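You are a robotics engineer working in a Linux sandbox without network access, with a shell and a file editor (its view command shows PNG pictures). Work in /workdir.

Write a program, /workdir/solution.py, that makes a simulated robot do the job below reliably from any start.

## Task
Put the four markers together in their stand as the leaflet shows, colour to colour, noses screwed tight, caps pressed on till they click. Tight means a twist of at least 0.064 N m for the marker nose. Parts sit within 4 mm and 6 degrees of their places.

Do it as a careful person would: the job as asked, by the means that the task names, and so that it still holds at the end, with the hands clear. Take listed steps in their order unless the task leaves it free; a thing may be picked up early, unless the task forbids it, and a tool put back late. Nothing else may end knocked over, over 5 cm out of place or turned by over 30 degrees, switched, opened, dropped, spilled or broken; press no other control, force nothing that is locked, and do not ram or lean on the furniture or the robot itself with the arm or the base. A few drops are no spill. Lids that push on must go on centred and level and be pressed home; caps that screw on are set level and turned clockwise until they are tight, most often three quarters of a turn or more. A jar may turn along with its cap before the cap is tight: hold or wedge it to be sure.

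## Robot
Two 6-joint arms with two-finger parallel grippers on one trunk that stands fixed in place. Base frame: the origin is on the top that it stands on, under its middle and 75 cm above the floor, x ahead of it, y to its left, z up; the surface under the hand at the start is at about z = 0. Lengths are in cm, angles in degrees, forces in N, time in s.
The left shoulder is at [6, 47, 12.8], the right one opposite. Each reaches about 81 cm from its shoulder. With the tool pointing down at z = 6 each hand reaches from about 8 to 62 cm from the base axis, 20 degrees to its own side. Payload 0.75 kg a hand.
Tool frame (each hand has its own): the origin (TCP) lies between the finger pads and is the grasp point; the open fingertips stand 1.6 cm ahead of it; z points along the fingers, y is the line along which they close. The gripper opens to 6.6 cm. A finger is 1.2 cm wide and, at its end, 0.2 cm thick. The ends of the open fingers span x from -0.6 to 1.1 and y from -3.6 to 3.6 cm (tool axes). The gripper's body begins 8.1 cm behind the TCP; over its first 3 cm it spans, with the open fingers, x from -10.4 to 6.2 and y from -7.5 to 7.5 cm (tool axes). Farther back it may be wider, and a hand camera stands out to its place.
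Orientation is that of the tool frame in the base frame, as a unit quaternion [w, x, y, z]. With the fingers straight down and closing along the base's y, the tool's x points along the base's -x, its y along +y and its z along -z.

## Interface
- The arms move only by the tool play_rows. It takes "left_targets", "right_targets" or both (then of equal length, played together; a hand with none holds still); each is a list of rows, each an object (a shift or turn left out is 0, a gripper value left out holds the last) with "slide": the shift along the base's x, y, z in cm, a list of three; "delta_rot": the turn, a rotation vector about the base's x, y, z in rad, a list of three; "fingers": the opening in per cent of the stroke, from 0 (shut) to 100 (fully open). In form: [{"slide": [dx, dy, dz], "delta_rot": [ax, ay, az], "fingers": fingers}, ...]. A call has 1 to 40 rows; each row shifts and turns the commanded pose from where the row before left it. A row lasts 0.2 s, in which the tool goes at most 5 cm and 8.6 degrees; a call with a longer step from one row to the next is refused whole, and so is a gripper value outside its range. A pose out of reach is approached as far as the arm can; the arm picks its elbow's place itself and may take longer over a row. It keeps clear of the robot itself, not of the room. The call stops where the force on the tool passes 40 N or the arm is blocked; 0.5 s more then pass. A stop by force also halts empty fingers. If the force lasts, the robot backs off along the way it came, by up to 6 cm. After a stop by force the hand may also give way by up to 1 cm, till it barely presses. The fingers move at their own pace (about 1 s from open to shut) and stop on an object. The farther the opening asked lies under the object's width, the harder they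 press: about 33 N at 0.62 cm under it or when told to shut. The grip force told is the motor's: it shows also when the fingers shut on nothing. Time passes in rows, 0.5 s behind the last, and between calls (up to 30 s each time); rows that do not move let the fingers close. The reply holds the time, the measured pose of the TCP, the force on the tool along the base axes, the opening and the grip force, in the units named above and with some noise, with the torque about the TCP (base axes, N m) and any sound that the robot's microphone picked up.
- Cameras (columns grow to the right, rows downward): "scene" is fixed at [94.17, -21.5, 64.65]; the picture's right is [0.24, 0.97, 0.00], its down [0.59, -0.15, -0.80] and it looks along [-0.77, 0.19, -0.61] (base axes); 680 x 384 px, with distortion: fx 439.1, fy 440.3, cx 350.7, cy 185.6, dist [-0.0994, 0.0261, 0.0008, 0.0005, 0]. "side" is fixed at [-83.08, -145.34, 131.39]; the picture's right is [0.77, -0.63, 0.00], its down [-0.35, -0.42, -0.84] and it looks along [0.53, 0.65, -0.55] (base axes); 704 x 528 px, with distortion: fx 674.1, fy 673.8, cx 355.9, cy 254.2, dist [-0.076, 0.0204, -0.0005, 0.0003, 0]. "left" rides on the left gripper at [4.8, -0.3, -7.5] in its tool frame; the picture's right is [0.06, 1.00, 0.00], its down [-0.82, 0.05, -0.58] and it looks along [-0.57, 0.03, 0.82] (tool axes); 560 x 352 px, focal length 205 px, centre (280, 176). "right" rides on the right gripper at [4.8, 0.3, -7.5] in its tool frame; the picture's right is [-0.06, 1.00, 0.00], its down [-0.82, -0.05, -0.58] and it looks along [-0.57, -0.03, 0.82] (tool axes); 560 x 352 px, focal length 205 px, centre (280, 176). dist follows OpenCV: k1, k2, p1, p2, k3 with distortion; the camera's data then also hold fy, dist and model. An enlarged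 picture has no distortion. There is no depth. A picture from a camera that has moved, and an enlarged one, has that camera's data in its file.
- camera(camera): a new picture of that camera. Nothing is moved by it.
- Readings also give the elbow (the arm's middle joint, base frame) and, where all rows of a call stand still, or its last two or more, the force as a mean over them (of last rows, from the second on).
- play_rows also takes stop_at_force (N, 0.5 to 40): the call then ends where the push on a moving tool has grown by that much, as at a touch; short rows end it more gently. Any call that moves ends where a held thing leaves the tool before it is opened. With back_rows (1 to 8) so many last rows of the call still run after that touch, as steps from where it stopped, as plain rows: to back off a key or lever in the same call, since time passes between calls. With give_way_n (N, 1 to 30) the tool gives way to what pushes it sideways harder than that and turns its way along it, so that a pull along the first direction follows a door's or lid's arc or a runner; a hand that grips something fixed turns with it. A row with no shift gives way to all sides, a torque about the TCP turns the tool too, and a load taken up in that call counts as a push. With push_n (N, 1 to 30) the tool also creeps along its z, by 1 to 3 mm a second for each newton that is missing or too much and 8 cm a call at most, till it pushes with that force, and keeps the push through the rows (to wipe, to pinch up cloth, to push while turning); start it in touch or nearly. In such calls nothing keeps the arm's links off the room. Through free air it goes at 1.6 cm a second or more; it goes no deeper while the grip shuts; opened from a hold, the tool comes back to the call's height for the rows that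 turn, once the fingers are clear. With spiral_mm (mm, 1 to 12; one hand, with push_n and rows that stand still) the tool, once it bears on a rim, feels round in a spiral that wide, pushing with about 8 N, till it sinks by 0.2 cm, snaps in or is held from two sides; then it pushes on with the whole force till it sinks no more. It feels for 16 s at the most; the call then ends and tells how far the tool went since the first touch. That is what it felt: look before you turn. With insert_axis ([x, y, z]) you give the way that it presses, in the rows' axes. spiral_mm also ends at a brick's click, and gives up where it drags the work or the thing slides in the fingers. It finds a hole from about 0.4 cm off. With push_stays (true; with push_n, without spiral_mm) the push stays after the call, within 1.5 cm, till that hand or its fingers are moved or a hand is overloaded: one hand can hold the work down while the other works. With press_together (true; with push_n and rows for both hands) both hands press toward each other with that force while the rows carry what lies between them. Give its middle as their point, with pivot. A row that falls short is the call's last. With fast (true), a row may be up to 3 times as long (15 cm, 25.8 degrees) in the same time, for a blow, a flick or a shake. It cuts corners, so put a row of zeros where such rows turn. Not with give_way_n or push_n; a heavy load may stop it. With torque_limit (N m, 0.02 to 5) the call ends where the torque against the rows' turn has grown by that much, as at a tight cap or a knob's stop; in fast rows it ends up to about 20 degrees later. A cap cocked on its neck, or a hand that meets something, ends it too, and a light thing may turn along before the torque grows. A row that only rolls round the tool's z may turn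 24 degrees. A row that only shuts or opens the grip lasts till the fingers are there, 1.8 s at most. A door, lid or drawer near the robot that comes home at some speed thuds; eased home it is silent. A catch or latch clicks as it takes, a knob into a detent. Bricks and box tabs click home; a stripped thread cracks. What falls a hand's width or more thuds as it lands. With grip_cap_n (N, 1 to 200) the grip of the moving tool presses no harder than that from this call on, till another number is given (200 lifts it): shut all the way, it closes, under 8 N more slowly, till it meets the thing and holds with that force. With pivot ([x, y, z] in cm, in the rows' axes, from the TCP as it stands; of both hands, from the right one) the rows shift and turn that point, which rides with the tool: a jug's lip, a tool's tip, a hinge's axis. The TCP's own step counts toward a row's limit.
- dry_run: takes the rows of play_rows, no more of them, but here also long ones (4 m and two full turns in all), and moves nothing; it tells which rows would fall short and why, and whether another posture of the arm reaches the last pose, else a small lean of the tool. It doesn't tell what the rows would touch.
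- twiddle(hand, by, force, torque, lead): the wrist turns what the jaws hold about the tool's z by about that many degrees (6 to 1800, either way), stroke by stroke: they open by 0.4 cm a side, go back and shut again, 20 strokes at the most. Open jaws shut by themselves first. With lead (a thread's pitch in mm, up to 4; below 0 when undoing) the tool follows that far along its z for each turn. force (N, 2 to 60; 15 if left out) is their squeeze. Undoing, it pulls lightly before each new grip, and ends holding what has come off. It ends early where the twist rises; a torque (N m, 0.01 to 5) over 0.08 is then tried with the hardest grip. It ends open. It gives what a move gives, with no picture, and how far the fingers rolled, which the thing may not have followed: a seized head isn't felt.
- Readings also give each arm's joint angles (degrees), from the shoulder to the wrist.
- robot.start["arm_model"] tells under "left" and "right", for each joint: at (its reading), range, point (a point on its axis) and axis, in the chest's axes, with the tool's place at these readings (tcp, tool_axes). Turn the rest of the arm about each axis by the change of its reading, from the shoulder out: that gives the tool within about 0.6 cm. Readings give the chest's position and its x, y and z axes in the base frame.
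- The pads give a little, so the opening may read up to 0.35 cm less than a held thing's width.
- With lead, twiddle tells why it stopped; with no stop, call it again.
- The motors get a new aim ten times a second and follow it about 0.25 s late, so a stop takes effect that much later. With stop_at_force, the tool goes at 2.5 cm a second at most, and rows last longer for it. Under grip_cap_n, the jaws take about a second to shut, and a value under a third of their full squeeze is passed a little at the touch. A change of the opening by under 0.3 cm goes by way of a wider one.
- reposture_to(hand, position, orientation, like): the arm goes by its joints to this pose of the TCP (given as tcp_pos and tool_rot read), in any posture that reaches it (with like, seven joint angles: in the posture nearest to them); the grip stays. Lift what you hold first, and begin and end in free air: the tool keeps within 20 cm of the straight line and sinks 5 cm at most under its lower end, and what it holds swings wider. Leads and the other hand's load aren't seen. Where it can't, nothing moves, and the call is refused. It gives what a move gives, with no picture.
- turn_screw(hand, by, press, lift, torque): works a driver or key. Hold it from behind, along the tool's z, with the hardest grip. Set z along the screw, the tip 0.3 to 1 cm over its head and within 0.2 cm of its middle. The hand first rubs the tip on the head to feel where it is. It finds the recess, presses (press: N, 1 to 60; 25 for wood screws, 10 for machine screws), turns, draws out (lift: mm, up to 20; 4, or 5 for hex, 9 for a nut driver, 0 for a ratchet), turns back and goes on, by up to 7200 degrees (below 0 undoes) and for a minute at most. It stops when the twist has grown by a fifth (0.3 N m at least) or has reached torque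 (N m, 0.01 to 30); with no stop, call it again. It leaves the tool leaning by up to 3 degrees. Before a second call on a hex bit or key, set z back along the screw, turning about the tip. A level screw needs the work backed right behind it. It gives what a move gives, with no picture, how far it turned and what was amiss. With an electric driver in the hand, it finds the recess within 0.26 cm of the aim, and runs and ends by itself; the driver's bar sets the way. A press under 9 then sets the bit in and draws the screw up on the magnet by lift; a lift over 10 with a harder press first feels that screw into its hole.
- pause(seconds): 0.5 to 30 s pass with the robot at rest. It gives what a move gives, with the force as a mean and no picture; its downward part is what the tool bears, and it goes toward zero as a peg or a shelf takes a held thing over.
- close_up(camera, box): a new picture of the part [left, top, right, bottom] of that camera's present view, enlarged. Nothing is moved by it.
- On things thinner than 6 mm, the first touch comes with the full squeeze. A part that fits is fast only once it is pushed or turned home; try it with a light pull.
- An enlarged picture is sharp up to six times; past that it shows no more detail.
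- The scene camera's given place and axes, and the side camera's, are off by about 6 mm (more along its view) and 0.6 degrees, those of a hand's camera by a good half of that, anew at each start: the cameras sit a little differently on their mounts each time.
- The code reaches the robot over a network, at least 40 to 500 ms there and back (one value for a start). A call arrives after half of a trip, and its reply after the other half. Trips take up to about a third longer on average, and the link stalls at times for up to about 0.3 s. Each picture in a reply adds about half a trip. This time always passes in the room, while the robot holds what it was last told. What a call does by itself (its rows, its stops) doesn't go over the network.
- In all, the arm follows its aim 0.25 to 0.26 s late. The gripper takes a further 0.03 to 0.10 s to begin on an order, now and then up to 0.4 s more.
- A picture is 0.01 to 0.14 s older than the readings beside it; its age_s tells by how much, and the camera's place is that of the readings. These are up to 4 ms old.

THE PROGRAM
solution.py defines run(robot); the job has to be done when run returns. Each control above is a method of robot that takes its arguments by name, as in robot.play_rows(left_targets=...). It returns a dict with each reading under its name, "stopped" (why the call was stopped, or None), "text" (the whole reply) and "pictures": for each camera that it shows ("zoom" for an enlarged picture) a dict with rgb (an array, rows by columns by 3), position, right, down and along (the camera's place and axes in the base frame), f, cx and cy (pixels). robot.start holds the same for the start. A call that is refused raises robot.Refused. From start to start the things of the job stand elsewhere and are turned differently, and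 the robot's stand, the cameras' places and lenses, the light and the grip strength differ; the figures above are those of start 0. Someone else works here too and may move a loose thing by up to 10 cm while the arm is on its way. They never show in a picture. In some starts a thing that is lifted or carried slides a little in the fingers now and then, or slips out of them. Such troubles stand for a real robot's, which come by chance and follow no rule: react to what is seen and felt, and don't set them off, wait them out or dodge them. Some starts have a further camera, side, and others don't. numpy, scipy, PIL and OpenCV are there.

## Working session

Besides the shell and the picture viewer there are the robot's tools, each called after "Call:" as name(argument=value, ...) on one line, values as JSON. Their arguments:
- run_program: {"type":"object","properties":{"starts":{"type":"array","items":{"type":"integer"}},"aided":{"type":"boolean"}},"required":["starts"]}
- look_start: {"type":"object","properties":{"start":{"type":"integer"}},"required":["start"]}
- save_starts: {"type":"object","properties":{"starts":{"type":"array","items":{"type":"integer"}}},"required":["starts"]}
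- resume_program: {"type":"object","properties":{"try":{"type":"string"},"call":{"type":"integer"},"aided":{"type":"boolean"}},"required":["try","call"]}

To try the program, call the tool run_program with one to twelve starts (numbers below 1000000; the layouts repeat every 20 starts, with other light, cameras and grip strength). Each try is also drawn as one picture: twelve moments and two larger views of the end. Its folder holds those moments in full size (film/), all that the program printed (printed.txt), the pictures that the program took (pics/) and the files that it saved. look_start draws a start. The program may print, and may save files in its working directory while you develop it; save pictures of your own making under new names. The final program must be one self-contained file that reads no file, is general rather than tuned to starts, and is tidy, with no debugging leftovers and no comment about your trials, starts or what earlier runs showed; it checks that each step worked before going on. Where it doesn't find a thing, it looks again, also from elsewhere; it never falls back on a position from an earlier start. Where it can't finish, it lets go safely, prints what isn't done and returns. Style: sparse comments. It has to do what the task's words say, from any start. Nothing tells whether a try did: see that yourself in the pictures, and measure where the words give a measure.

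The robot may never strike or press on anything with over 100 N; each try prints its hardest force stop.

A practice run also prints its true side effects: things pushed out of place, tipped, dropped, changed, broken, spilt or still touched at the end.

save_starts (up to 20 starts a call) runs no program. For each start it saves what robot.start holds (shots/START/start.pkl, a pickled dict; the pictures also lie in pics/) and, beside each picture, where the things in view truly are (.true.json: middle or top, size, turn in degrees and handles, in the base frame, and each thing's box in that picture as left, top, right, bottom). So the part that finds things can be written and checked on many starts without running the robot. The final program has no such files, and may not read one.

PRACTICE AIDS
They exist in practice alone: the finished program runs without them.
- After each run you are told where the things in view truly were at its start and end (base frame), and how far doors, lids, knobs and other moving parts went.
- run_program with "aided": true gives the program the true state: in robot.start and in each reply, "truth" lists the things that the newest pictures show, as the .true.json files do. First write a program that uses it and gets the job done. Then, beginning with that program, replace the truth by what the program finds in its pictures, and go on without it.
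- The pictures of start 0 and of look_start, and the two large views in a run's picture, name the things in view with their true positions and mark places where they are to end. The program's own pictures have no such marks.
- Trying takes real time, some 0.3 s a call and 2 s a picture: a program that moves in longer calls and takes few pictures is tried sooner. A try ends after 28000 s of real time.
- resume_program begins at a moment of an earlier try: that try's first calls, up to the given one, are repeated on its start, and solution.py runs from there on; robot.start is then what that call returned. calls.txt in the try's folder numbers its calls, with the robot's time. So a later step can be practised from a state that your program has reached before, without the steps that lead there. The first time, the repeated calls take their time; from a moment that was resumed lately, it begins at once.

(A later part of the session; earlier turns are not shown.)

```bash
cd /workdir; cat src/z_main.py
```

```text
# ---------------------------------------------------------------- the job

TURNS, LEAD = 3, 0.2                            # the nose's thread
TIGHT = 0.14                                    # N m as felt: the 0.064 asked for, and a margin for the noise in it
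TRIES = 6                                       # for each part
IN_SOCKET = stiffness([0.07, 0.07, 0.02], 0.1)


class Job(Surveyor):
    def __init__(self, robot):
        super().__init__(robot)
        self.done = set()
        self.tight = set()
        self.tries = dict.fromkeys(itertools.product(KINDS, COLOURS), 0)
        self.trouble = None
        self.known_ends = []                    # parts that were set down, and so lie a known way round

    # ------------------------------------------------------------ looking closely

    def follow_stand(self, views, others=()):
        """Fits the cameras and the stand to each other."""
        old, things = copy.copy(self.stand), self.screens() + list(others)
        cameras = [(view, stiffness(0.25, 0.35)) for view in views]
        shifts = [ring_shift(view, old, things) for view in views]
        share, count, _ = refine(cameras, [(self.stand, ON_TABLE)], (14, 10, 7, 5, 3, 3), things, shifts)
        note("  stand", np.round(share, 2), count, self.stand.o - old.o, np.linalg.norm(shifts, axis=1))  #D
        if share[0] < 0.65:
            self.stand = old
            raise Trouble("the stand is not where it was")
        self.square_up()

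    def sight(self, arm, part):
        """The part as the hand's camera finds it from close by, in the arm's own reckoning."""
        view = self.look(arm.side, part.at(0.6 * part.length), 18 if part.key in self.fitted else part.length + 6)
        seen = self.sight_fitted(view, part.key) if part.key in self.fitted else self.sight_loose(view, part)
        return seen.into(*view.tool).out_of(*arm.pose())

    def sight_fitted(self, view, key):
        self.follow_stand([view])
        part = self.parts[key]
        seen = part.moved(part.o)
        share = refine([(view, None)], [(seen, IN_SOCKET)], (7, 5, 3, 3), self.things([part]))[0][0]
        note(" sight", part, seen.middle - part.middle, "share %.2f" % share)  #D
        return seen if share > 0.7 and not part.askew else part.moved(part.o)

    def match_loose(self, view, part, about):
        """The share of the outline that matches, that of the votes that agree, and the pose found near the one given."""
        votes, starts, racked = [self.votes(view, [part])], [about], part.tall and part.upright
        leeway = stiffness(0.3, 0.5 if part.upright else [0.7, 0.7, 5])
        if not racked:
            starts.insert(0, place_part(votes, about, about.middle, about.floor, None if part.upright else [heading(about.axis)]))
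        guesses = [start.moved(start.o + shift, start.axis) for start in starts for shift in [0, *(0.25 * circle(4))]]
        shares = [refine([(view, None)], [(guess, leeway)], (10, 7, 5, 3, 3, 3), self.things([part]))[0][0] for guess in guesses]
        seen = guesses[int(np.argmax([shares[0] + 0.05] + shares[1:]))]
        note(" sight", part, seen.middle - part.middle, seen.axis, "share %.2f agree %.2f" % (max(shares), judge(votes, seen)[1]), np.array(shares))  #D
        return max(shares), 1 if racked else judge(votes, seen)[1], seen

    def sight_loose(self, view, part):
        share, agree, seen = self.match_loose(view, part, part)
        cap = self.parts.get(("cap", part.colour))
        if part.kind == "nose" and cap and share < 0.65 and self.match_loose(view, part, cap.instead_of(part))[0] > share + 0.15:
            self.parts.update({cap.key: cap.instead_of(part), part.key: part.instead_of(cap)})
            raise MixedUp("the %s was taken for the %s" % (cap, part))
        if share < 0.4 or agree < 0.4 or norm(seen.middle - part.middle) > 1.5:
            raise Trouble("the %s is not where it was" % part)
        return seen

    def find_top_end(self, part):
        """A lying part the right way round, by its outline from above."""
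        eye = self.vantage(self.arms.values(), part.middle, part.at(np.linspace(0, part.length, 4)), lambda yaw: 0,
                           skip=[part], near=16, rises=(45, 58))
        if not eye:
            return part
        view = self.look(eye.side, part.middle, part.length + 8)
        (share, agree, _), (other, agree_other, seen) = (
            self.match_loose(view, part, part.lying(part.middle, heading(way * part.axis), part.floor)) for way in (1, -1))
        return part.lying(seen.middle, heading(seen.axis), part.floor) if other + agree_other > share + agree else part

    def find_open_end(self, cap):
        """A lying cap the right way round: its open end shows dark, and failing that it is the one nearer the board."""
        ends, hollow = [cap, cap.reversed()], []
        for end in ends:
            eye = self.vantage(self.arms.values(), end.o, end.at(np.array([-0.1, -0.5])),
                               lambda yaw: (wrap(yaw - heading(end.axis)) / (18 * DEG)) ** 2, skip=[cap], near=16)
            if eye:
                view = self.look(eye.side, cap.middle, 10)
                seen = place_part([self.votes(view, [cap])], end, end.middle, cap.floor, [heading(end.axis)])
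                refine([(view, None)], [(seen, stiffness([0.3, 0.3, 0.15], [0.7, 0.7, 5]))], (8, 6, 4, 3, 3), self.things([cap]))
                dark, shown = hollowness(view, seen, self.things([cap]))
                note(" end", end.o, dark, shown)  #D
            hollow.append(dark - 0.3 if eye and shown else 0)
        near = [min([board.distance(end.o) for board in self.boards], default=0) for end in ends]
        return ends[int(hollow[1] - hollow[0] + 0.1 * np.sign(near[0] - near[1]) > 0)]

    def measure(self, arm, eye):
        """Looks at the load over its mouth with both hands' cameras; returns where it has to go and how well it showed."""
        held = arm.held()
        mouth = self.mouth(held)
        own = self.look(arm.side, held.at(0.5), 14)
        side = self.look(eye.side, (held.at(3) + mouth.o * [1, 1, 0] + UP) / 2, max(held.o[2] + 5, 16))
        self.follow_stand([own, side], [held])
        cameras = [(own, stiffness(0.15, 0.3)), (side, stiffness(0.15, 0.3))]
        column = [(self.stand, None)] + [(part, IN_SOCKET) for part in self.column(held.colour)]
        others = [part for part in self.screens() if part not in self.column(held.colour)]
        if len(column) > 1:
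            shift = outline_shift(own, [thing for thing, _ in column], others + [held])
            note("  shift", shift @ own.R)  #D
            refine(cameras, column, (7, 5, 4, 3), others + [held], [shift])
        p, R = own.tool
        votes = [self.near_votes(own), self.near_votes(side)]
        guesses = [arm.load.out_of(p, R), match_held(votes, arm.load.out_of(p, R), p, R)]
        leeway = stiffness([0.2, 0.06, 0.2], [0.7, 2, 2], R, held.axis * grip_height(arm.load))
        fits = [refine([(own, None), (side, None)], [(guess, leeway)], (10, 8, 6, 4, 3), self.screens() + [self.stand])[0][0] for guess in guesses]
        note("  guesses", np.round(fits, 2), guesses[1].o - guesses[0].o)  #D
        seen = guesses[int(np.argmax(fits))]
        shares = refine(cameras, [(seen, leeway)] + column, (4, 3, 3), others)[0]
        note("  align", np.round(shares, 2), "agree %.2f" % judge(votes, seen)[1], "slid", seen.into(*own.tool).o - arm.load.o, "tilt", seen.axis[:2] / DEG, "miss", seen.o - self.mouth(held).o, "tool", own.tool[0] - arm.pose()[0])  #D
        if shares[0] > 0.4:
            arm.load = seen.into(*own.tool)
        held, seen = arm.held(), arm.load.out_of(*own.tool)
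        return held.moved(held.o + self.mouth(held).o - seen.o, turn_to(seen.axis, UP) @ held.axis), shares[0]

    def inspect(self, key, eye=None):
        """Checks from the side that the part is on its marker; notes its pose and returns its height over its seat."""
        part = self.parts.setdefault(key, self.seat(Part(*key)))
        top, favoured = part.at(part.length)[2], self.random.uniform(0, 2 * np.pi)
        middle = self.on_axis(part.colour, top / 2 + 1)
        try:
            eye = eye or self.vantage(self.arms.values(), part.at(part.length - 2), part.at(np.linspace(0.3, 1, 4) * part.length),
                                      lambda yaw: 0.3 * self.tries[key] * np.cos(yaw - favoured),
                                      skip=self.column(part.colour) + [part, self.stand])
        finally:
            self.fitted.discard(key)
            del self.parts[key]
        if eye is None:
            raise Trouble("no hand can look at the %s" % part)
        view = self.look(eye.side, middle, top + 6)
        self.follow_stand([view], [part])
        seen = self.match_fitted(view, self.seat(part))
        height = seen.o[2] - self.seat(part).o[2]
        self.parts[key] = seen
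        self.fitted.add(key)
        return height

    def match_fitted(self, view, seat):
        """The pose of a part that is at its seat, somewhat above it, or cocked on its barrel."""
        def fit(guess, shift, turn):
            leeway = stiffness([shift, shift, 0.25], turn)
            share = refine([(view, None)], [(guess, leeway)], (8, 6, 4, 3, 3), self.screens() + [self.stand])[0][0]
            return share - 0.04 * turn - 0.04 * abs(guess.o[2] - seat.o[2]), guess

        votes = [self.near_votes(view)]
        fits = [fit(seat.raised(dz), 0.07, 0.4) for dz in (0, 0.3, 0.6, 0.9, 1.4, 2.0, 2.6)]
        for tilt in np.array([7, 14, 21]) * DEG if seat.kind == "nose" else []:
            cocked = [seat.moved(seat.o + dz * UP, rot(tilt * hinge) @ UP) for hinge in circle(12) for dz in (0.5, 0.8)]
            fits.append(fit(cocked[likeliest(votes, cocked)], 0.18, 3.0))
        merit, seen = max(fits, key=lambda option: option[0])
        note(" inspect", seat, seen.o - seat.o, seen.axis[:2] / DEG, "merit %.2f agree %.2f" % (merit, judge(votes, seen)[1]))  #D
        shows_colour = judge(votes, seen)[1] > 0.5
        if not (merit > 0.62 if seat.kind == "cartridge" else merit > 0.55 and shows_colour):
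            raise Trouble("the %s is not on its marker" % seat)
        return seen

    # ------------------------------------------------------------ taking and leaving

    def approach(self, arm, part, load, spin, opening=None):
        """Looks at the part from close by and brings the open fingers around it; returns it as seen."""
        def around(it):
            return tool_pose(load, it.moved(it.at(grip_height(load)) - grip_height(load) * UP) if it.upright else it, spin)

        p, R = around(part)
        back = standoff(load)
        path = [arm.solve(p + away, R, margin=1.0) for away in (-back * R[:, 2], 0, 3.5 * UP)]
        self.make_room(arm, [q for q in path if q is not None])
        self.go(arm, path[0], opening or opening_for(part))
        seen = self.sight(arm, part)
        p, R = around(seen)
        arm.settle(p - (back - 1.8) * R[:, 2], R, 0.1, onward=R[:, 2])
        for _ in range(3):
            if not arm.slide(p, R, pace=0.8, rest=1) or arm.is_at(p, R, 0.22, onward=R[:, 2]):
                break
        note(" at grip", (arm.pose()[0] - p) @ R)  #D
        if arm.stopped or not arm.is_at(p, R, 0.45, onward=R[:, 2]):
            raise Trouble("the fingers did not get around the %s" % part)
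        return seen

    @staticmethod
    def pinch(arm, part):
        if not -0.4 < arm.grip(0) - 2 * part.radius < 0.25:
            raise Trouble("the fingers did not close on the %s" % part)

    def pick(self, part, arm, load, spin):
        note("pick", part, part.middle, arm.side, "lean %.0f spin %.0f" % (np.arctan2(-load.axis[0], -load.axis[2]) / DEG, spin / DEG))  #D
        seen = self.approach(arm, part, load, spin)
        self.pinch(arm, part)
        del self.parts[part.key]
        arm.load = seen.into(*arm.pose())
        arm.load.o[1] -= arm.load.at(grip_height(arm.load))[1]
        if not arm.slide(arm.pose()[0] + 3.5 * UP, pace=1.2):
            raise Trouble("the %s did not come free" % part)

    @staticmethod
    def let_go(arm, load):
        arm.load = None
        a = arm.pose()[0]  #D
        arm.grip(opening_for(load) - 0.2)
        note("   let go", arm.pose()[0] - a)  #D
        arm.resync()
        p, R = arm.pose()
        arm.slide(p - standoff(load) * R[:, 2], pace=1.5)

    @staticmethod
    def sink(arm, z, force, pace):
        """Lowers the load's foot to the height z or until it bears on something; returns by how much it is short."""
        for _ in range(3):
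            short = arm.held().o[2] - z
            if short < 0.1:
                break
            free = arm.slide(arm.pose()[0] - short * UP, pace=pace, free=False, stop_at_force=force)
            if arm.clicked or not free and arm.held().o[2] - z > short - 0.25:
                break
        note("  sink", "short %.2f" % (arm.held().o[2] - z), arm.stopped, arm.clicked, arm.reply[arm.side + "_force"])  #D
        return arm.held().o[2] - z

    def put_down(self, arm, rest, spin):
        note("put down", rest, rest.middle, rest.axis)  #D
        load, arm.clicked = arm.load, False
        p, R = tool_pose(load, rest, spin)
        self.make_room(arm, [arm.solve(p + 3.5 * UP, R, margin=1.0)])
        self.go(arm, arm.solve(p + 3.5 * UP, R, margin=1.0))
        arm.settle(p + 1.5 * UP, R, 0.3)
        self.sink(arm, rest.o[2] - 0.4, 4, 0.15)
        self.let_go(arm, load)
        self.parts[load.key] = rest
        self.known_ends.append(rest)

    def put_aside(self, arm):
        """Sets the load down on the free table, if possible where it can be taken up better."""
        held = arm.held()
        detour = self.detour(held, [(0, arm, arm.load, 0)])
        if detour:
            return self.put_down(arm, *detour[2:])
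        for rest in self.spare_places(held, []):
            way = self.best_spin(arm, arm.load, rest, 3.5)
            if way:
                return self.put_down(arm, rest, way[1])
        raise Trouble("there is no place to set the %s down" % held)

    def fetch(self, key):
        """Takes the part up so that it can go into the stand, if need be by way of a spare place."""
        part = self.parts[key]
        if not part.upright and part not in self.known_ends:
            self.parts[key] = self.find_open_end(part) if part.kind == "cap" else self.find_top_end(part)
        for last in (False, False, True):
            part = self.parts[key]
            grips = self.grips(part)
            direct = self.direct(grips, [part])
            limit = direct[0] - 3 if direct else np.inf
            detour = self.detour(part, grips, limit) if grips and limit > 7 and not last else None
            if direct and not detour:
                self.pick(part, *direct[1:])
                return direct[1]
            if not detour:
                break
            _, (_, arm, load, spin), rest, spin_there = detour
            self.pick(part, arm, load, spin)
            self.put_down(arm, rest, spin_there)
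        raise Trouble("no hand can take the %s to the stand" % part)

    # ------------------------------------------------------------ putting in

    @staticmethod
    def enter(arm, goal, tolerance):
        """Steers the load's foot down through the goal, or until it bears on something; returns how deep it got."""
        for attempt in range(6):
            miss = goal - arm.held().o
            for _ in range(5):
                if miss[2] < -0.42:
                    arm.nudge(0.8 * miss, [min(0.35, -miss[2] - 0.2)])
                    miss = goal - arm.held().o
            note("   over", miss * 10)  #D
            if norm(miss[:2]) < tolerance + 0.01 * attempt or attempt == 5:
                break
            arm.nudge(0.8 * miss, [-(1.7 + miss[2]) / 2] * 2 + [0.35] * 2)
        depth = miss[2]
        for _ in range(3):
            free = arm.nudge(np.zeros(3), [0.12] * max(int((0.65 - depth) / 0.12), 2), stop_at_force=4)
            depth = goal[2] - arm.held().o[2]
            note("   enter", (goal - arm.held().o) * 10, arm.stopped, arm.reply[arm.side + "_force"])  #D
            if depth > (0.25 if free else -0.12):
                break
        return depth

    def drive_home(self, arm, eye, aim, depth, bumps):
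        """Takes the load from its mouth down to where it is let go; False if it bears on the rim or sticks."""
        load = arm.load
        z = aim.o[2] + self.release(load).o[2] - self.mouth(load).o[2]
        if load.kind == "nose":
            arm.push(4, 3)
            aim, shown = self.measure(arm, eye)
            return shown > 0.4 and aim.o[2] - arm.held().o[2] > 0.09 - 0.12 * bumps
        if depth < 0.25:
            return False
        if load.kind != "cap":
            return self.sink(arm, z - 0.05, 6, 0.4) < 0.55
        if self.sink(arm, z - 0.2, 5, 0.15) > 1.2:
            return False
        self.press(arm)
        return True

    @staticmethod
    def press(arm):
        for push in (9, 14, 20):
            arm.push(push, 8)
            note("  press", push, arm.clicked)  #D
            if arm.clicked:
                break
        arm.ease_off()

    def post_eye(self, eye, aim, spin, busy, used):
        """Sends the free hand to watch the mouth from across the holder's view, and not from the headings used."""
        def bias(yaw):
            return 4 * np.cos(yaw - spin) ** 2 + sum(3 * max(1 - abs(wrap(yaw - old)) / (45 * DEG), 0) for old in used)

        shown = (aim.at(np.array([-1, 0.1, HOVER + 0.3]))[:, None] + 1.2 * circle(4)).reshape(-1, 3)
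        if not self.vantage([eye], aim.o, shown, bias, busy, self.column(aim.colour) + [self.stand]):
            raise Trouble("the %s hand cannot watch the %s go in" % (eye.side, aim))
        used.append(heading(aim.o - eye.camera_pose(eye.q)[0]))

    def insert(self, arm):
        """Puts the load into or onto its marker and lets go; returns the arm that watched."""
        way = self.way_in(arm, arm.load)
        if way is None:
            self.put_aside(arm)
            return self.insert(self.fetch(self.known_ends[-1].key))
        spin, eye, aim, gap = way[1], self.partner(arm), self.mouth(arm.load), self.first_hover(arm.load)
        note("insert", aim, aim.o, "spin %.0f" % (spin / DEG))  #D
        busy = [arm.solve(*tool_pose(arm.load, at, spin), margin=1.0) for at in (aim.raised(gap), aim, self.release(arm.load))]
        busy, used, bumps, doubts = [q for q in busy if q is not None], [], 0, 0
        self.make_room(arm, busy)
        self.go(arm, busy[0])
        arm.clicked = False
        for _ in range(13):
            if bumps // 2 + doubts == len(used):
                self.post_eye(eye, aim, spin, busy, used)
            arm.settle(*tool_pose(arm.load, aim.raised(gap), spin), 0.15 if gap == HOVER else 0.5, tip=arm.load.o)
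            seen_aim, shown = self.measure(arm, eye)
            if shown < (0.66, 0.58, 0.5, 0.4)[doubts]:
                doubts += 1
                if doubts > 3:
                    raise Trouble("the %s is not in the fingers as it should be" % arm.load)
                continue
            low, gap, aim, held = gap == HOVER, HOVER, seen_aim, arm.held()
            if not low or angle(held.axis, aim.axis) > (2 + bumps / 2) * DEG or norm((held.o - aim.o)[:2]) > 0.4:
                continue
            feel = 0.07 * (bumps > 2) * level(2.2 * bumps)
            depth = self.enter(arm, aim.o + feel, 0.12 if held.kind == "cap" else 0.05)
            if self.drive_home(arm, eye, aim, depth, bumps):
                self.let_go(arm, arm.load)
                return eye
            arm.slide(arm.pose()[0] + UP * (aim.o[2] + HOVER + 0.5 - arm.held().o[2]), pace=1.0)
            bumps += 1
            if held.kind == "cap" and bumps == 2:
                arm.load = arm.load.reversed()
                raise Trouble("the %s is the wrong way up" % held)
        raise Trouble("the %s does not go in" % arm.load)

    # ------------------------------------------------------------ screwing

    @staticmethod
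    def swing(arm, centre, by, step, **options):
        """Turns the hand clockwise about the upright through centre; returns how far it got."""
        p, R = arm.pose()
        if R[2, 2] < -0.99:
            arm.roll(by, step, **options)
        else:
            turns = [rot_z(-a) for a in np.linspace(0, by, int(abs(by) / (min(step, 7.5) * DEG)) + 2)[1:]]
            path = [arm.solve(centre + turn @ (p - centre), turn @ R, margin=0.5) for turn in turns]
            arm.follow(list(itertools.takewhile(lambda q: q is not None, path)), free=not options, **options)
        return by / 2 + wrap(heading(R[:, 1]) - heading(arm.pose()[1][:, 1]) - by / 2)

    def screw(self, nose):
        """Runs the nose down its thread and tightens it; True if the twist rose to TIGHT twice.

        The barrel would turn along, so it is pushed down and wedged sideways in its socket, harder from stroke to stroke."""
        high = nose.o[2] - self.seat(nose).o[2]
        thread = min(high / LEAD + 1.2, TURNS + 0.3) * 2 * np.pi
        arm, load, first, last = self.strokes(nose.moved(nose.o))
        spin, turned = (first + last) / 2, 0.0
        along = self.stand.R[:, 0] * np.copysign(1, self.stand.R[:, 0] @ level(arm.radial(nose.o)))
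        note("screw", nose, arm.side, "lean %.0f" % (np.arctan2(-load.axis[0], -load.axis[2]) / DEG), first / DEG, last / DEG)  #D
        sweep = [arm.solve(*tool_pose(load, nose.moved(nose.o), a), margin=1.0) for a in np.linspace(first, last, 9)]
        self.make_room(arm, [q for q in sweep if q is not None])
        seen = self.approach(arm, nose, load, spin, 5.6 if nose.askew else None)
        if nose.askew:
            self.pinch(arm, nose)
            arm.grip(opening_for(nose))

        def stroke(span, step, push, wedge=0.0):
            nonlocal spin, turned
            span = min(first - last, span)
            start, at = (first + last + span) / 2, seen.raised(-high * min(turned / thread, 1))
            self.swing(arm, at.o, spin - start, 23)
            if not arm.is_at(*tool_pose(load, at, start), 0.12):
                arm.settle(*tool_pose(load, at, start), 0.1, tries=2)
            self.pinch(arm, nose)
            pushing = arm.push(push, 3)
            if wedge:
                arm.play([{"slide": (along * wedge / 3).tolist()} for _ in range(3)], **pushing)
                arm.resync()
            gone = self.swing(arm, at.o, span, step, torque_limit=TIGHT, **pushing)
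            on_collar = load.out_of(*arm.pose()).o[2] > at.o[2] - 1.3
            stopped = "torque" in (arm.stopped or "") and span - gone > 1.5 * step * DEG and on_collar
            note("  stroke", push, "%.1f" % wedge, "%.0f of %.0f" % (gone / DEG, span / DEG), stopped, "w %.2f" % arm.width, load.out_of(*arm.pose()).o - at.o, arm.reply[arm.side + "_force"], arm.reply.get(arm.side + "_ft_torque"), (arm.stopped or "")[:60])  #D
            arm.ease_off()
            a = load.out_of(*arm.pose()).o - at.o  #D
            arm.grip(opening_for(nose))
            if abs((load.out_of(*arm.pose()).o - at.o - a)[2]) > 0.4: note("   PLUNGE", a, load.out_of(*arm.pose()).o - at.o)  #D
            arm.resync()
            spin, turned = start - gone, turned + max(gone, 20 * DEG)
            return stopped

        stops = 0
        while turned < thread and stops < 2:
            stops += stroke(max(thread + 20 * DEG - turned, 120 * DEG), 15, 8)
        stops, wedge = 0, 0.5
        while wedge < 2.4 and stops < 2:
            if stroke(45 * DEG, 2, 14, wedge):
                stops += 1
            else:
                wedge += 0.3
        self.let_go(arm, load)
        return stops == 2

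    # ------------------------------------------------------------ the steps in their order

    def press_again(self, cap):
        grips = self.grips(cap, self.column(cap.colour))
        if not grips:
            raise Trouble("no hand can press the %s" % cap)
        _, arm, load, spin = grips[0]
        self.pinch(arm, self.approach(arm, cap, load, spin))
        arm.clicked = False
        self.press(arm)
        self.let_go(arm, load)

    def install(self, key):
        part, clicked = Part(*key), False
        if key in self.fitted or key in self.missing():
            height = self.inspect(key)
        else:
            holder = [arm for arm in self.arms.values() if arm.load and arm.load.key == key]
            eye = self.insert(holder[0] if holder else self.fetch(key))
            height, clicked = self.inspect(key, eye), self.partner(eye).clicked
        for _ in range(2):
            if part.kind == "nose" and (key not in self.tight or height > 0.22):
                if self.screw(self.parts[key]):
                    self.tight.add(key)
                height = self.inspect(key)
        if part.kind == "cap" and (height > 0.25 or not clicked):
            self.press_again(self.parts[key])
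            height = self.inspect(key)
        if height > (0.22 if part.kind == "nose" else 0.3):
            raise Trouble("the %s stands %.1f cm too high" % (part, height))
        self.done.add(key)

    def next_task(self):
        """The leaflet's order: all barrels, all cartridges, all noses, all caps; the far markers first."""
        for arm in self.arms.values():
            if arm.load and self.tries[arm.load.key] < TRIES:
                return arm.load.key
        for before, kind in zip((None,) + KINDS, KINDS):
            ready = [colour for colour in COLOURS if (kind, colour) not in self.done and self.tries[kind, colour] < TRIES
                     and (before is None or (before, colour) in self.done)]
            if ready:
                return kind, min(ready, key=lambda colour: (self.tries[kind, colour] // 2, -self.arms["left"].reach(self.on_axis(colour, 0))))
        return None

    def withdraw(self, arm):
        """Takes the hand out of whatever it was doing, and home."""
        arm.play([{}, {}])
        p, R = arm.pose()
        if arm.load:
            held = arm.held()
            over = norm((held.o - self.mouth(held).o)[:2]) < 1.5
            path = arm.line(p + UP * (max(self.mouth(held).o[2] + 2 - held.o[2], 1) if over else 3), step=1.0)
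        else:
            arm.grip(max(arm.width, 4.0))
            path = arm.line(p - 6 * R[:, 2], step=1.0) if p[2] < 20 else None
        if path:
            arm.follow(path, 1.0)
        if arm.load and self.tries[arm.load.key] >= 3:
            self.put_aside(arm)
        self.park(arm)

    def attempt(self, step, *arguments):
        try:
            step(*arguments)
            return True
        except (Trouble, self.robot.Refused) as trouble:
            note("TROUBLE", trouble)  #D
            self.trouble = trouble
            return False

    def clear_hands(self):
        for arm in sorted(self.arms.values(), key=lambda arm: arm.pose()[0][2] - 20 * bool(arm.load)):
            if not self.attempt(self.withdraw, arm):
                self.attempt(self.withdraw, arm)

    def work(self):
        self.first_survey()
        while key := self.next_task():
            if not self.attempt(self.install, key):
                print("%s %s: %s" % (key[1], key[0], self.trouble))
                self.tries[key] += 1
                if isinstance(self.trouble, MixedUp):
                    continue
                for arm in self.arms.values():
                    arm.snags.append(arm.q)
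                self.clear_hands()
                if key not in self.missing() or not self.attempt(self.inspect, key):
                    self.attempt(self.survey, (), key)


def run(robot):
    job = Job(robot)
    watch(job)  #D
    if not job.attempt(job.work):
        print("stopped:", job.trouble)
    job.clear_hands()
    for key in job.done - job.tight:
        if key[0] == "nose":
            print("the %s nose is down on its barrel, but the barrel spun before the full twist was felt" % key[1])
    left = ["%s %s" % key[::-1] for key in job.tries if key not in job.done]
    print("not done: " + ", ".join(left) if left else "all four markers are assembled")
```

```bash
cd /workdir; cat src/b_things.py src/c_arm.py
```

```text
# ---------------------------------------------------------------- things

class Box:
    def __init__(self, middle, R, half):
        self.middle, self.R, self.half = np.array(middle, float), R, np.array(half, float)

    def distance(self, P):
        d = np.abs((P - self.middle) @ self.R) - self.half
        return np.linalg.norm(np.maximum(d, 0), axis=-1) + np.minimum(d.max(-1), 0)

    def blocks(self, eye, P, grow=-0.05):
        """Whether the thing, grown by grow, lies between the eye and each point."""
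        a, d = (P - self.middle) @ self.R, (eye - P) @ self.R + 1e-9
        t0, t1 = (-self.half - grow - a) / d, (self.half + grow - a) / d
        return np.maximum(np.minimum(t0, t1).max(1), 0) < np.minimum(np.maximum(t0, t1).min(1), 1)


class Balls:
    def __init__(self, balls):
        self.at, self.r = balls[:, :3], balls[:, 3]

    def distance(self, P):
        square = (P * P).sum(-1)[..., None] - 2 * P @ self.at.T + (self.at ** 2).sum(1)
        return (np.sqrt(np.maximum(square, 0)) - self.r).min(-1)

    def blocks(self, eye, P, grow=0.15):
        to = self.at - eye
        along = unit(P - eye) @ to.T
        near = (to * to).sum(1) - along ** 2 < (self.r + grow) ** 2
        return (near & (along > 0) & (along < np.linalg.norm(P - eye, axis=1)[:, None] + 0.5 * self.r)).any(1)


class Solid:
    """A solid of revolution with its foot at o and its axis along the third column of R."""

    def __init__(self, profile, foot, axis=UP):
        self.h, self.r = np.array(profile, float).T
        self.length, self.radius = self.h[-1], self.r.max()
        self.put(foot, axis)

    def put(self, foot, axis=UP):
        self.o, self.R = np.array(foot, float), frame_along(axis)
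        return self

    def moved(self, foot, axis=UP):
        return copy.copy(self).put(foot, axis)

    def raised(self, by):
        return self.moved(self.o + UP * by, self.axis)

    def out_of(self, p, R):
        """The solid in base axes, if it is given in the frame at p with axes R."""
        return self.moved(p + R @ self.o, R @ self.axis)

    def into(self, p, R):
        return self.moved((self.o - p) @ R, self.axis @ R)

    @property
    def axis(self):
        return self.R[:, 2]

    @property
    def middle(self):
        return self.at(self.length / 2)

    def at(self, h):
        return self.o + np.multiply.outer(h, self.axis)

    def distance(self, P):
        a = (P - self.o) @ self.R
        out = np.hypot(a[..., 0], a[..., 1]) - np.interp(a[..., 2], self.h, self.r)
        past = np.abs(a[..., 2] - self.length / 2) - self.length / 2
        return np.hypot(np.maximum(out, 0), np.maximum(past, 0)) + np.minimum(np.maximum(out, past), 0)

    def blocks(self, eye, P, grow=0.06):
        a, d = (P - self.o) @ self.R, unit(eye - P) @ self.R
        flat = np.maximum((d[:, :2] ** 2).sum(1), 1e-6)
        nearest = -(a[:, :2] * d[:, :2]).sum(1) / flat
        half = np.sqrt(np.maximum((self.radius + grow) ** 2 - ((a[:, :2] + nearest[:, None] * d[:, :2]) ** 2).sum(1), 0) / flat)
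        rate = np.where(np.abs(d[:, 2]) < 1e-4, 1e-4, d[:, 2])
        ends = np.sort([(-grow - a[:, 2]) / rate, (self.length + grow - a[:, 2]) / rate], 0)
        t0 = np.maximum(np.maximum(nearest - half, ends[0]), 0)
        t1 = np.minimum(np.minimum(nearest + half, ends[1]), np.linalg.norm(eye - P, axis=1))
        hit = t1 > t0
        t = t0[hit, None] + (t1 - t0)[hit, None] * np.linspace(0.03, 0.97, 9)
        X = a[hit, None] + t[..., None] * d[hit, None]
        hit[hit] = (np.hypot(X[..., 0], X[..., 1]) < np.interp(X[..., 2], self.h, self.r) + grow).any(1)
        return hit


# For each kind: the profile as (height, radius) from the foot up, the circles that show as edges, the white stretches,
# how plain its colour is, the height of its foot over the stand's top when fitted, the heights to grip it at, and its tilt and
# the height of its foot's middle when it lies.
SHAPES = {
    "barrel": dict(profile=[(0, 1.05), (0.08, 1.12), (7.9, 1.12), (7.92, 1.15), (8.6, 1.15), (8.62, 0.98), (9.5, 0.98)],
                   circles=[(0.02, 1.1), (1.11, 1.12), (3.94, 1.12), (7.92, 1.15), (9.5, 0.98), (9.5, 0.79)],
                   white=[(1.11, 3.94), (7.92, 9.5)], plain=0.25, seat=-2.95, grips=(6.6, 7.6), lying=(90, 1.135)),
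    "cartridge": dict(profile=[(0, 0.61), (0.04, 0.65), (10.3, 0.65), (10.6, 0.42)],
                      circles=[(0.02, 0.64), (9.38, 0.65), (10.6, 0.42)],
                      white=[(9.38, 10.6)], plain=0.5, seat=-2.6, grips=(8.9, 8.0), lying=(90, 0.65)),
    "nose": dict(profile=[(0, 1.28), (2.45, 1.28), (2.65, 1.1), (2.66, 0.85), (3.7, 0.85), (5.1, 0.45), (5.12, 0.3),
                          (5.5, 0.28), (6.0, 0.12)],
                 circles=[(0, 1.28), (2.5, 1.25)], white=[], plain=0.8, seat=5.72, grips=(1.7,), lying=(108, 2.0)),
    "cap": dict(profile=[(0, 1.18), (3.85, 1.18), (4.0, 1.03)],
                circles=[(0, 1.18), (3.92, 1.12)], white=[], plain=0.8, seat=8.45, grips=(2.4,), lying=(90, 1.18)),
}


class Part(Solid):
    def __init__(self, kind, colour, foot=(0, 0, 0), axis=UP):
        self.kind, self.colour, self.shape = kind, colour, SHAPES[kind]
        super().__init__(self.shape["profile"], foot, axis)

    def __str__(self):
        return "%s %s" % (self.colour, self.kind)

    @property
    def key(self):
        return self.kind, self.colour

    @property
    def tall(self):
        return self.kind in KINDS[:2]

    @property
    def upright(self):
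        return self.axis[2] > 0.9

    @property
    def askew(self):
        return self.axis[2] < np.cos(4 * DEG)

    @property
    def floor(self):
        return self.o[2] - (0 if self.upright else self.shape["lying"][1])

    def reversed(self):
        return self.moved(self.at(self.length), -self.axis)

    def standing(self, xy, floor=0.0):
        return self.moved([xy[0], xy[1], floor])

    def lying(self, xy, yaw, floor=0.0):
        """The part on its side, with its middle over xy and its top toward yaw."""
        tilt, height = self.shape["lying"]
        axis = level(yaw) * np.sin(tilt * DEG) + UP * np.cos(tilt * DEG)
        return self.moved([*(xy[:2] - axis[:2] * self.length / 2), floor + height], axis)

    def instead_of(self, other):
        if other.upright:
            return self.standing(other.middle, other.floor)
        return self.lying(other.middle, heading(other.axis), other.floor)

    def outline(self, eye, gap=0.16):
        """Edge points seen from the eye, their tangents, outward directions and the expected step in brightness outward."""
        seen = (eye - self.o) @ self.R
        far, toward = norm(seen[:2]), heading(seen)
        P, T, N = [], [], []
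        for h0, r0, h1, r1 in zip(self.h, self.r, self.h[1:], self.r[1:]):
            slope = (r1 - r0) / (h1 - h0)
            c = (r0 + slope * (seen[2] - h0)) / max(far, 1e-6)
            if h1 - h0 < 0.25 or abs(c) >= 0.98:
                continue
            t = np.linspace(0, 1, int((h1 - h0) / gap) + 3)[1:-1, None]
            for a in toward + np.arccos(c) * np.array([-1, 1]):
                P.append((r0 + t * (r1 - r0)) * level(a) + (h0 + t * (h1 - h0)) * UP)
                T.append(np.tile(unit(slope * level(a) + UP), (len(t), 1)))
                N.append(np.tile(level(a), (len(t), 1)))
        for h, r in self.shape["circles"]:
            out = circle(int(2 * np.pi * r / gap))
            P.append(r * out + h * UP)
            T.append(np.cross(UP, out))
            N.append(out)
        P, T, N = self.o + np.vstack(P) @ self.R.T, np.vstack(T) @ self.R.T, np.vstack(N) @ self.R.T
        keep = ~self.blocks(eye, P, -0.03)
        return P[keep], T[keep], N[keep], np.zeros(keep.sum())

    def skin(self, gap):
        """Patches of the coloured surface in the part's own axes: their middles, and their normals times their areas."""
        if gap in self.shape:
            return self.shape[gap]
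        h, r = np.r_[0, self.h, self.length], np.r_[0, self.r, 0]
        P, A = [], []
        for h0, r0, h1, r1 in zip(h, r, h[1:], r[1:]):
            n = int(np.hypot(h1 - h0, r1 - r0) / gap + 0.7)
            for t in (np.arange(n) + 0.5) / max(n, 1):
                height, radius = h0 + t * (h1 - h0), r0 + t * (r1 - r0)
                if not any(low < height <= high for low, high in self.shape["white"]):
                    out = circle(int(2 * np.pi * radius / gap) + 3) @ rot_z(2.4 * len(P))
                    P.append(radius * out + height * UP)
                    A.append(((h1 - h0) * out - (r1 - r0) * UP) * 2 * np.pi * radius / (n * len(out)))
        return self.shape.setdefault(gap, (np.vstack(P), np.vstack(A)))

    def hull(self, grow=0.0):
        return self.o + np.vstack([(r + grow) * circle(12) + (h + grow * np.sign(h - 1)) * UP
                                   for h, r in zip(self.h, self.r)]) @ self.R.T


def rectangle(middle, R, half, gap=0.5):
    """Points on the rim of a rectangle in the xy plane of R, and the outward directions there."""
    P, N = [], []
    for k, s in itertools.product((0, 1), (-1, 1)):
        along = np.linspace(-0.95, 0.95, int(2 * half[1 - k] / gap))[:, None] * half[1 - k] * R[:, 1 - k]
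        P.append(middle + s * half[k] * R[:, k] + along)
        N.append(np.tile(s * R[:, k], (len(along), 1)))
    return np.vstack(P), np.vstack(N)


class Easel(Box):
    """The leaflet, an A3 sheet that leans back; o is the middle of its lower edge."""

    def __init__(self, xy, yaw, width=42.0):
        self.o, self.R = np.array([xy[0], xy[1], 0.7]), rot_z(yaw) @ rot_y(-62 * DEG)
        self.half = np.array([15.3, width / 2, 1.0])

    @property
    def middle(self):
        return self.o + self.R @ [14.4, 0, -1]

    def outline(self, eye):
        P, N = rectangle(self.o + 14.85 * self.R[:, 0], self.R, (14.85, 21))
        return P, np.cross(self.R[:, 2], N), N, -np.ones(len(P))


class Board(Box):
    """A wooden plate with two rails on it (the rack) or eight pegs."""
    TOP, RAIL, SIZE = 0.8, 2.4, (24.0, 14.0)

    def __init__(self, xy, yaw, rails):
        super().__init__([xy[0], xy[1], 0], rot_z(yaw), [self.SIZE[0] / 2, self.SIZE[1] / 2, self.TOP])
        self.rails, self.floors = rails, [self.TOP] + [self.RAIL] * bool(rails)
        self.slots = self.middle + np.array([[(x, y, self.TOP) for x in (-8.7, -2.9, 2.9, 8.7)] for y in (-3.5, 3.5)]) @ self.R.T
        if rails:
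            self.fittings = [Box(row.mean(0), self.R, [11, 2, self.RAIL - self.TOP]) for row in self.slots]
        else:
            self.fittings = [Balls(np.c_[self.slots.reshape(-1, 3) + 0.2 * UP, np.full(8, 0.75)])]


class Stand(Box):
    TOP, PITCH, ASIDE, RING = 3.7, 6.6, 0.6, 2.17

    def __init__(self, xy, yaw):
        self.o, self.R = np.array([xy[0], xy[1], self.TOP]), rot_z(yaw)
        self.half = np.array([13.5, 4.0, self.TOP / 2])
        self.colours = []

    @property
    def middle(self):
        return self.o - UP * self.TOP / 2

    def socket(self, i):
        return self.o + self.R @ [(i - 1.5) * self.PITCH, self.ASIDE, 0]

    def rings(self, r, n):
        return np.array([self.socket(i) + r * circle(n) for i in range(4)])

    def outline(self, eye):
        rim, out = rectangle(self.o, self.R, self.half)
        P, N = np.vstack([*self.rings(self.RING, 40), rim]), np.vstack([circle(40)] * 4 + [out])
        return P, np.cross(UP, N), N, np.r_[np.ones(160), np.zeros(len(rim))]


# The lamp post and the arms' feet; and the end of the table beyond the work area, which is left alone.
FIXTURES = [Solid([(0, 6), (5, 6), (11, 4)], (0, 0, 0)), Solid([(0, 2.6), (80, 2.6)], (0, 0, 7), (-0.45, 0, 1))]
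FIXTURES += [Solid([(0, 12.5), (6, 12.5), (10, 9), (16, 9)], (6, y, 0)) for y in (-47, 47)]
TABLE_END = Box([45, 71, 0], np.eye(3), [28, 27, 13])


# ---------------------------------------------------------------- arms

class Chain:
    """Kinematics of one arm: turret, shoulder, elbow and a spherical wrist."""
    JOINTS = [0, 1, 3, 4, 5, 6]

    def __init__(self, start, side):
        model = start["arm_model"][side]
        point = np.array(model["point"])
        self.sign = model["axis"][0][2]
        self.base = point[1] + np.round(start["chest position"], 1)
        upper = point[3] - point[1]
        self.upper = norm(upper)
        self.crank = np.arctan2(upper[:2] @ level(self.sign * model["at"][0] * DEG)[:2], upper[2]) - model["at"][1] * DEG
        self.fore = round(norm(point[5] - point[3]), 1)
        self.hand = round(norm(np.array(model["tcp"]) - point[5]), 1)
        self.limits = np.array(model["range"])[self.JOINTS] * DEG

    def links(self, q):
        """Elbow, wrist and TCP, with the axes of forearm and tool."""
        s = self.sign
        turret = rot_z(s * q[0])
        elbow = self.base + turret @ rot_y(q[1] + self.crank)[:, 2] * self.upper
        fore = turret @ rot_y(q[1] + q[2]) @ rot_z(s * q[3])
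        wrist = elbow + fore[:, 2] * self.fore
        R = fore @ rot_y(q[4]) @ rot_z(s * q[5])
        return elbow, wrist, wrist + R[:, 2] * self.hand, fore, R

    def forward(self, q):
        _, _, p, _, R = self.links(q)
        return p, R

    def jacobian(self, q):
        elbow, wrist, p, fore, R = self.links(q)
        s = self.sign
        hinge = rot_z(s * q[0])[:, 1]
        axes = np.array([s * UP, hinge, hinge, s * fore[:, 2], fore[:, 1], s * R[:, 2]])
        at = np.array([self.base, self.base, elbow, wrist, wrist, wrist])
        return np.vstack([np.cross(axes, p - at).T, axes.T])

    def inverse(self, p, R):
        s = self.sign
        w = p - R[:, 2] * self.hand - self.base
        r, d = norm(w[:2]), norm(w)
        bend = (d * d - self.upper ** 2 - self.fore ** 2) / (2 * self.upper * self.fore)
        if abs(bend) >= 1 or r < 9:
            return None
        bend = np.arccos(bend)
        slope = np.arctan2(r, w[2]) - np.arctan2(self.fore * np.sin(bend), self.upper + self.fore * np.cos(bend))
        q1, q2, q3 = s * heading(w), slope - self.crank, bend + self.crank
        M = (rot_z(s * q1) @ rot_y(q2 + q3)).T @ R
        a, b = heading(M[:, 2]), np.arctan2(norm(M[:2, 2]), M[2, 2])
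        return np.array([q1, q2, q3, s * a, b, s * heading((rot_z(a) @ rot_y(b)).T @ M[:, 0])])

    def loads(self, q):
        """Lever of the hand's weight about each joint, in half metres."""
        elbow, wrist, _, fore, R = self.links(q)
        hand = 8 * R[:, 2]
        out = level(self.sign * q[0])
        moment = np.array([-hand[1], hand[0], 0])
        return np.array([0, (wrist + hand - self.base) @ out, (wrist + hand - elbow) @ out,
                         self.sign * moment @ fore[:, 2], moment @ fore[:, 1], 0]) / 50


# The hand as balls (x, y, z, radius) in the tool frame; a finger's y counts from its pad.
FINGER = np.array([(0.2, 0.15, 1.4, 0.3), (0.7, 0.15, 1.4, 0.3), (-0.05, 0.4, 0.6, 0.45), (0.7, 0.4, 0.6, 0.45),
                   (-0.3, 0.7, -0.5, 0.65), (0.7, 0.7, -0.5, 0.65), (-0.75, 1.2, -1.9, 0.9), (0.75, 1.2, -1.9, 0.9),
                   (-1.3, 1.6, -3.5, 1.15), (0.85, 1.6, -3.5, 1.15), (-1.9, 1.7, -5, 1.25), (1.5, 1.7, -5, 1.25),
                   (-1.2, 1.7, -6.7, 1.4), (0.6, 1.7, -6.7, 1.4)])
HAND = np.array([(x, y, -9, 2.1) for x in (-1.5, 0.5) for y in np.linspace(-6, 6, 6)]
                + [(3.3, 0, -8.6, 1), (5, 0, -8.4, 1.4), (-9.4, -1, -11.7, 3), (-9.4, 1, -11.7, 3), (-6, 0, -12.3, 1.8),
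                   (-0.8, 0, -12, 3.6), (-0.8, 0, -16, 4.3), (0, 0, -20, 5)])
PINCH = np.array([0.3, 0.0, 1.1])


class Arm:
    """One arm. Poses are true ones: readings corrected by the calibration."""

    def __init__(self, robot, side):
        self.robot, self.side = robot, side
        self.chain = Chain(robot.start, side)
        self.cal = np.zeros(18)                 # joint offsets, camera mount, sag
        self.read(robot.start)
        self.cmd = self.q.copy()                # joint command, as far as it is known
        self.way = np.zeros(6)                  # the side on which each joint's friction was last taken up
        self.stopped, self.clicked = None, False
        self.load = None                        # the held part, in the tool frame
        self.snags = []                         # joint readings at which a step went wrong
        picture = robot.start["pictures"][side]
        R = orthonormal(np.array(robot.start["arm_model"][side]["tool_axes"]).T)
        self.eye, self.eye_axes = np.array([4.8, 0.29 * self.chain.sign, -7.48]), R.T @ camera_axes(picture)
        self.eye_shift = np.array(picture["position"]) - robot.start[side + "_tcp_pos"] - R @ self.eye

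    def read(self, reply):
        self.reply = reply  #D
        q = np.array(reply[self.side + "_joint angles"])[Chain.JOINTS] * DEG
        J = self.chain.jacobian(q)[:3]
        miss = np.array(reply[self.side + "_tcp_pos"]) - self.chain.forward(q)[0]
        self.q = q + J.T @ np.linalg.solve(J @ J.T + 400 * np.eye(3), miss)
        self.width = reply[self.side + "_width"]

    def error(self, q, cal=None):
        cal = self.cal if cal is None else cal
        return cal[:6] + cal[12:] * self.chain.loads(q)

    def pose(self, q=None, cal=None):
        q = self.q if q is None else q
        return self.chain.forward(q + self.error(q, cal))

    def camera_pose(self, q, cal=None):
        cal = self.cal if cal is None else cal
        p, R = self.pose(q, cal)
        return p + R @ (self.eye + cal[6:9]), R @ rot(cal[9:12]) @ self.eye_axes

    def held(self):
        return self.load.out_of(*self.pose())

    def balls(self, q, opening, load=None):
        elbow, wrist, p, _, R = self.chain.links(q + self.error(q))
        finger = FINGER + [0, opening / 2, 0, 0]
        balls = [finger, finger * [1, -1, 1, 1], HAND]
        if load is not None:
            balls.append(np.c_[load.at(np.linspace(0.8, load.length - 0.8, 6)), np.full(6, load.radius)])
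        balls = np.vstack(balls)
        balls[:, :3] = p + balls[:, :3] @ R.T
        t = np.linspace(0.15, 1, 7)[:, None]
        limbs = np.vstack([wrist + t * (elbow - wrist), elbow + 0.5 * t * (self.chain.base - elbow)])
        return np.vstack([balls, np.c_[limbs, np.full(14, 4.5)]])

    def body(self, q=None):
        """The arm with a margin around it, as an obstacle to the other one."""
        return Balls(self.balls(self.q if q is None else q, self.width, self.load) + [0, 0, 0, 2.5])

    def solve(self, p, R, margin=3.0):
        """Joint readings at which the tool truly has this pose, clear of limits and singularities, or None."""
        q = self.chain.inverse(np.asarray(p, float), R)
        if q is None:
            return None
        q = q - self.error(q)
        low, high = self.chain.limits.T + np.array([[1], [-1]]) * margin * DEG
        if np.any(q < low) or np.any(q > high) or q[2] < self.chain.crank + 4 * margin * DEG or q[4] < 5 * margin * DEG:
            return None
        return q

    def strain(self, q):
        """Cost of a posture: stretched out, twisted, or near a limit, a singularity or a snag."""
        bend, twist, wrist, roll = (q[2] - self.chain.crank) / DEG, q[3] / DEG, q[4] / DEG, q[5] / DEG
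        parts = [(40 - bend) / 15, abs(twist) / 60, (38 - wrist) / 12, (wrist - 110) / 10, (abs(roll) - 135) / 30]
        return float(np.sum(np.maximum(parts, 0) ** 2)) + sum(3 * np.exp(-(norm(q - snag) / (28 * DEG)) ** 2) for snag in self.snags)

    def radial(self, p):
        return heading(np.asarray(p)[:2] - self.chain.base[:2])

    def reach(self, p):
        return norm(np.asarray(p)[:2] - self.chain.base[:2])

    def band(self, q):
        """Half the width of each joint's dead band."""
        return np.array([0.14, 0.25 + 0.6 * abs(self.chain.loads(q)[1]), 0.5, 0.15, 0.2, 0.1]) * DEG

    def lead(self, q, way):
        """How far the command has to stand ahead of the joints."""
        return way * self.band(q) - np.array([0, 0.6 * self.chain.loads(q)[1], 0, 0, 0, 0]) * DEG

    def rows(self, path, pace):
        """Rows through the joint readings in path; also the command and friction state they leave."""
        rows, cmd, way, last = [], self.cmd, self.way, self.q
        for q in path:
            way = np.where(np.abs(q - last) > 0.01 * DEG, np.sign(q - last), way)
            goal = q + self.lead(q, way)
            a, b = self.chain.forward(last), self.chain.forward(q)
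            n = int(max(norm(b[0] - a[0]) / pace, np.abs(q - last).max() / (11 * DEG)) + 0.999) or 1
            while True:
                aims = [cmd] + [goal + (last - q) * (1 - k / n) for k in range(1, n + 1)]
                poses = [self.chain.forward(c) for c in aims]
                steps = [(b[0] - a[0], rotvec(b[1] @ a[1].T)) for a, b in zip(poses, poses[1:])]
                if all(norm(s) < 4.9 and norm(w) < 8.4 * DEG for s, w in steps[1:]):
                    break
                n += 1
            for s, w in steps:
                m = int(max(norm(s) / 4.9, norm(w) / (8.4 * DEG))) + 1
                rows += [{"slide": (s / m).tolist(), "delta_rot": (w / m).tolist()} for _ in range(m)]
            cmd, last = goal, q
        return rows, cmd, way

    def play(self, rows, **options):
        """Plays rows; False if they were cut short."""
        for i in range(0, len(rows), 40):
            reply = self.robot.play_rows(**{self.side + "_targets": rows[i:i + 40]}, **options)
            self.read(reply)
            self.stopped = reply["stopped"] or ("out of reach" if "out of reach" in reply["text"] else None)
            self.clicked |= bool(re.search("heard.*(snap|click)", reply["text"]))
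            if self.load is not None and self.width < self.load.radius:
                self.resync()
                raise Slipped(self)
            if self.stopped:
                self.resync()
                return False
        return True

    def resync(self):
        self.way = np.zeros(6)
        self.cmd = self.q + self.lead(self.q, self.way)

    def follow(self, path, pace=4.0, free=True, rest=0, fingers=None, **options):
        """Moves through joint readings. In free air the miss at the end corrects the command's estimate."""
        before = self.q
        rows, cmd, way = self.rows(path, pace)
        if fingers is not None:
            rows[0]["fingers"] = 100 * fingers / 6.6
        if not self.play(rows + [{} for _ in range(rest)], **options):
            return False
        self.cmd, self.way = cmd, way
        if free:
            swept = np.abs(np.diff([before] + list(path), axis=0)).sum(0) > 0.5 * DEG
            slack = self.cmd - self.q - self.lead(self.q, 0)
            band = self.band(self.q)
            self.cmd = self.q + self.lead(self.q, 0) + np.where(swept, way * band, np.clip(slack, -band, band))
        return True

    def line(self, p, R=None, start=None, step=2.0):
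        """Joint readings along a straight line to the pose, or None."""
        q = self.q if start is None else start
        p0, R0 = self.pose(q)
        w = np.zeros(3) if R is None else rotvec(R @ R0.T)
        n = int(max(norm(p - p0) / step, norm(w) / (7 * DEG))) + 1
        path = []
        for k in range(1, n + 1):
            nxt = self.solve(p0 + (p - p0) * k / n, rot(w * k / n) @ R0, margin=1.0)
            if nxt is None or np.abs(nxt - q).max() > 40 * DEG:
                return None
            q = nxt
            path.append(q)
        return path

    def slide(self, p, R=None, pace=2.0, **options):
        path = self.line(np.asarray(p, float), R, step=pace)
        if path is None:
            raise Trouble("the %s arm cannot reach that pose" % self.side)
        return self.follow(path, pace, **options)

    def settle(self, p, R, tolerance, tip=PINCH, onward=-UP, tries=3):
        """Comes to the pose with the friction taken up for a stroke along onward."""
        goal = self.solve(p, R, margin=1.0)
        if goal is None or np.abs(goal - self.q).max() > 90 * DEG:
            raise Trouble("the %s arm cannot reach that pose" % self.side)
        rate = np.linalg.lstsq(self.chain.jacobian(goal + self.error(goal)), np.r_[onward, 0, 0, 0], rcond=1e-3)[0]
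        rate = np.clip(rate, -3 * DEG, 3 * DEG)
        run_up = np.where(rate < -0.02 * DEG, -1, 1) * np.maximum(0.8 * np.abs(rate), np.array([3, 6, 6, 5, 5, 5]) * DEG / 10)
        for _ in range(tries):
            if not self.follow([goal - run_up, goal - run_up, goal - 0.4 * run_up, goal], pace=2.0, rest=1):
                raise Trouble("the %s arm was stopped: %s" % (self.side, self.stopped))
            if self.is_at(p, R, tolerance, tip, onward):
                break

    def is_at(self, p, R, tolerance, tip=PINCH, onward=-UP):
        at, axes = self.pose()
        miss = at + axes @ tip - p - R @ tip
        return norm(np.cross(miss, onward)) < tolerance and abs(miss @ onward) < 2.5 * tolerance

    def nudge(self, miss, drops, **options):
        """Fine move without turning: one row for each drop, and sideways by miss.

        The turret is left in the middle of its dead band unless it has to move."""
        before = self.q
        true = before + self.error(before)
        wrist = self.chain.links(true)[1]
        out = level(self.radial(wrist))
        side = np.cross(UP, out) * self.chain.sign
        aside = miss @ side if abs(miss @ side) > 0.035 else 0.0
        way = np.sign(aside)
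        slack = self.band(before)[0] * self.reach(wrist)
        shifts = np.outer(drops, -UP)
        shifts[0] += (aside + (0.8 * way - self.way[0]) * slack) * side + (miss @ out) * out
        as_read = self.chain.jacobian(before)[:3] @ np.linalg.pinv(self.chain.jacobian(true))[:, :3]
        shifts = np.diff(np.round(np.cumsum(shifts @ as_read.T, 0), 2), axis=0, prepend=0)
        if not self.play([{"slide": s.tolist()} for s in shifts], **options):
            return False
        moved = self.q - before
        p, R = self.chain.forward(self.cmd)
        cmd = self.chain.inverse(p + shifts.sum(0), R)
        self.cmd = self.cmd + moved if cmd is None else cmd
        way = 0.8 * way + (aside - moved[0] * self.reach(wrist)) / slack
        self.way = np.where(np.abs(moved) > 0.15 * DEG, np.sign(moved), self.way)
        self.way[0] = np.sign(moved[0]) if abs(moved[0]) > 0.04 * DEG else np.clip(way, -1, 1)
        return True

    def roll(self, by, step, **options):
        """Turns the last joint alone, by step degrees a row."""
        n = int(abs(by) / (step * DEG)) + 1
        axis = self.chain.forward(self.cmd)[1][:, 2]
        done = self.play([{"delta_rot": (axis * by / n).tolist()} for _ in range(n)], **options)
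        if done:
            self.cmd[5] += by * self.chain.sign
        return done

    def push(self, force, rows):
        """Starts to push down; returns the options that keep the push up.

        The soft arm slides outward under a push, the more the hand leans, so the push is aimed a little inward."""
        p, R = self.pose()
        axis = unit(-UP - (0.12 + 0.18 * norm(R[:2, 2])) * level(self.radial(p)))
        options = dict(push_n=force, insert_axis=axis.tolist())
        self.play([{} for _ in range(rows)], **options)
        self.resync()
        return options

    def ease_off(self):
        """Takes back a push, which would drive the hand down once the fingers open."""
        if not self.stopped:
            self.play([{"slide": [0, 0, 0.25]} for _ in range(5)], stop_at_force=1)
        self.resync()

    def grip(self, opening):
        self.play([{"fingers": float(np.clip(100 * opening / 6.6, 0, 100))}])
        return self.width
```

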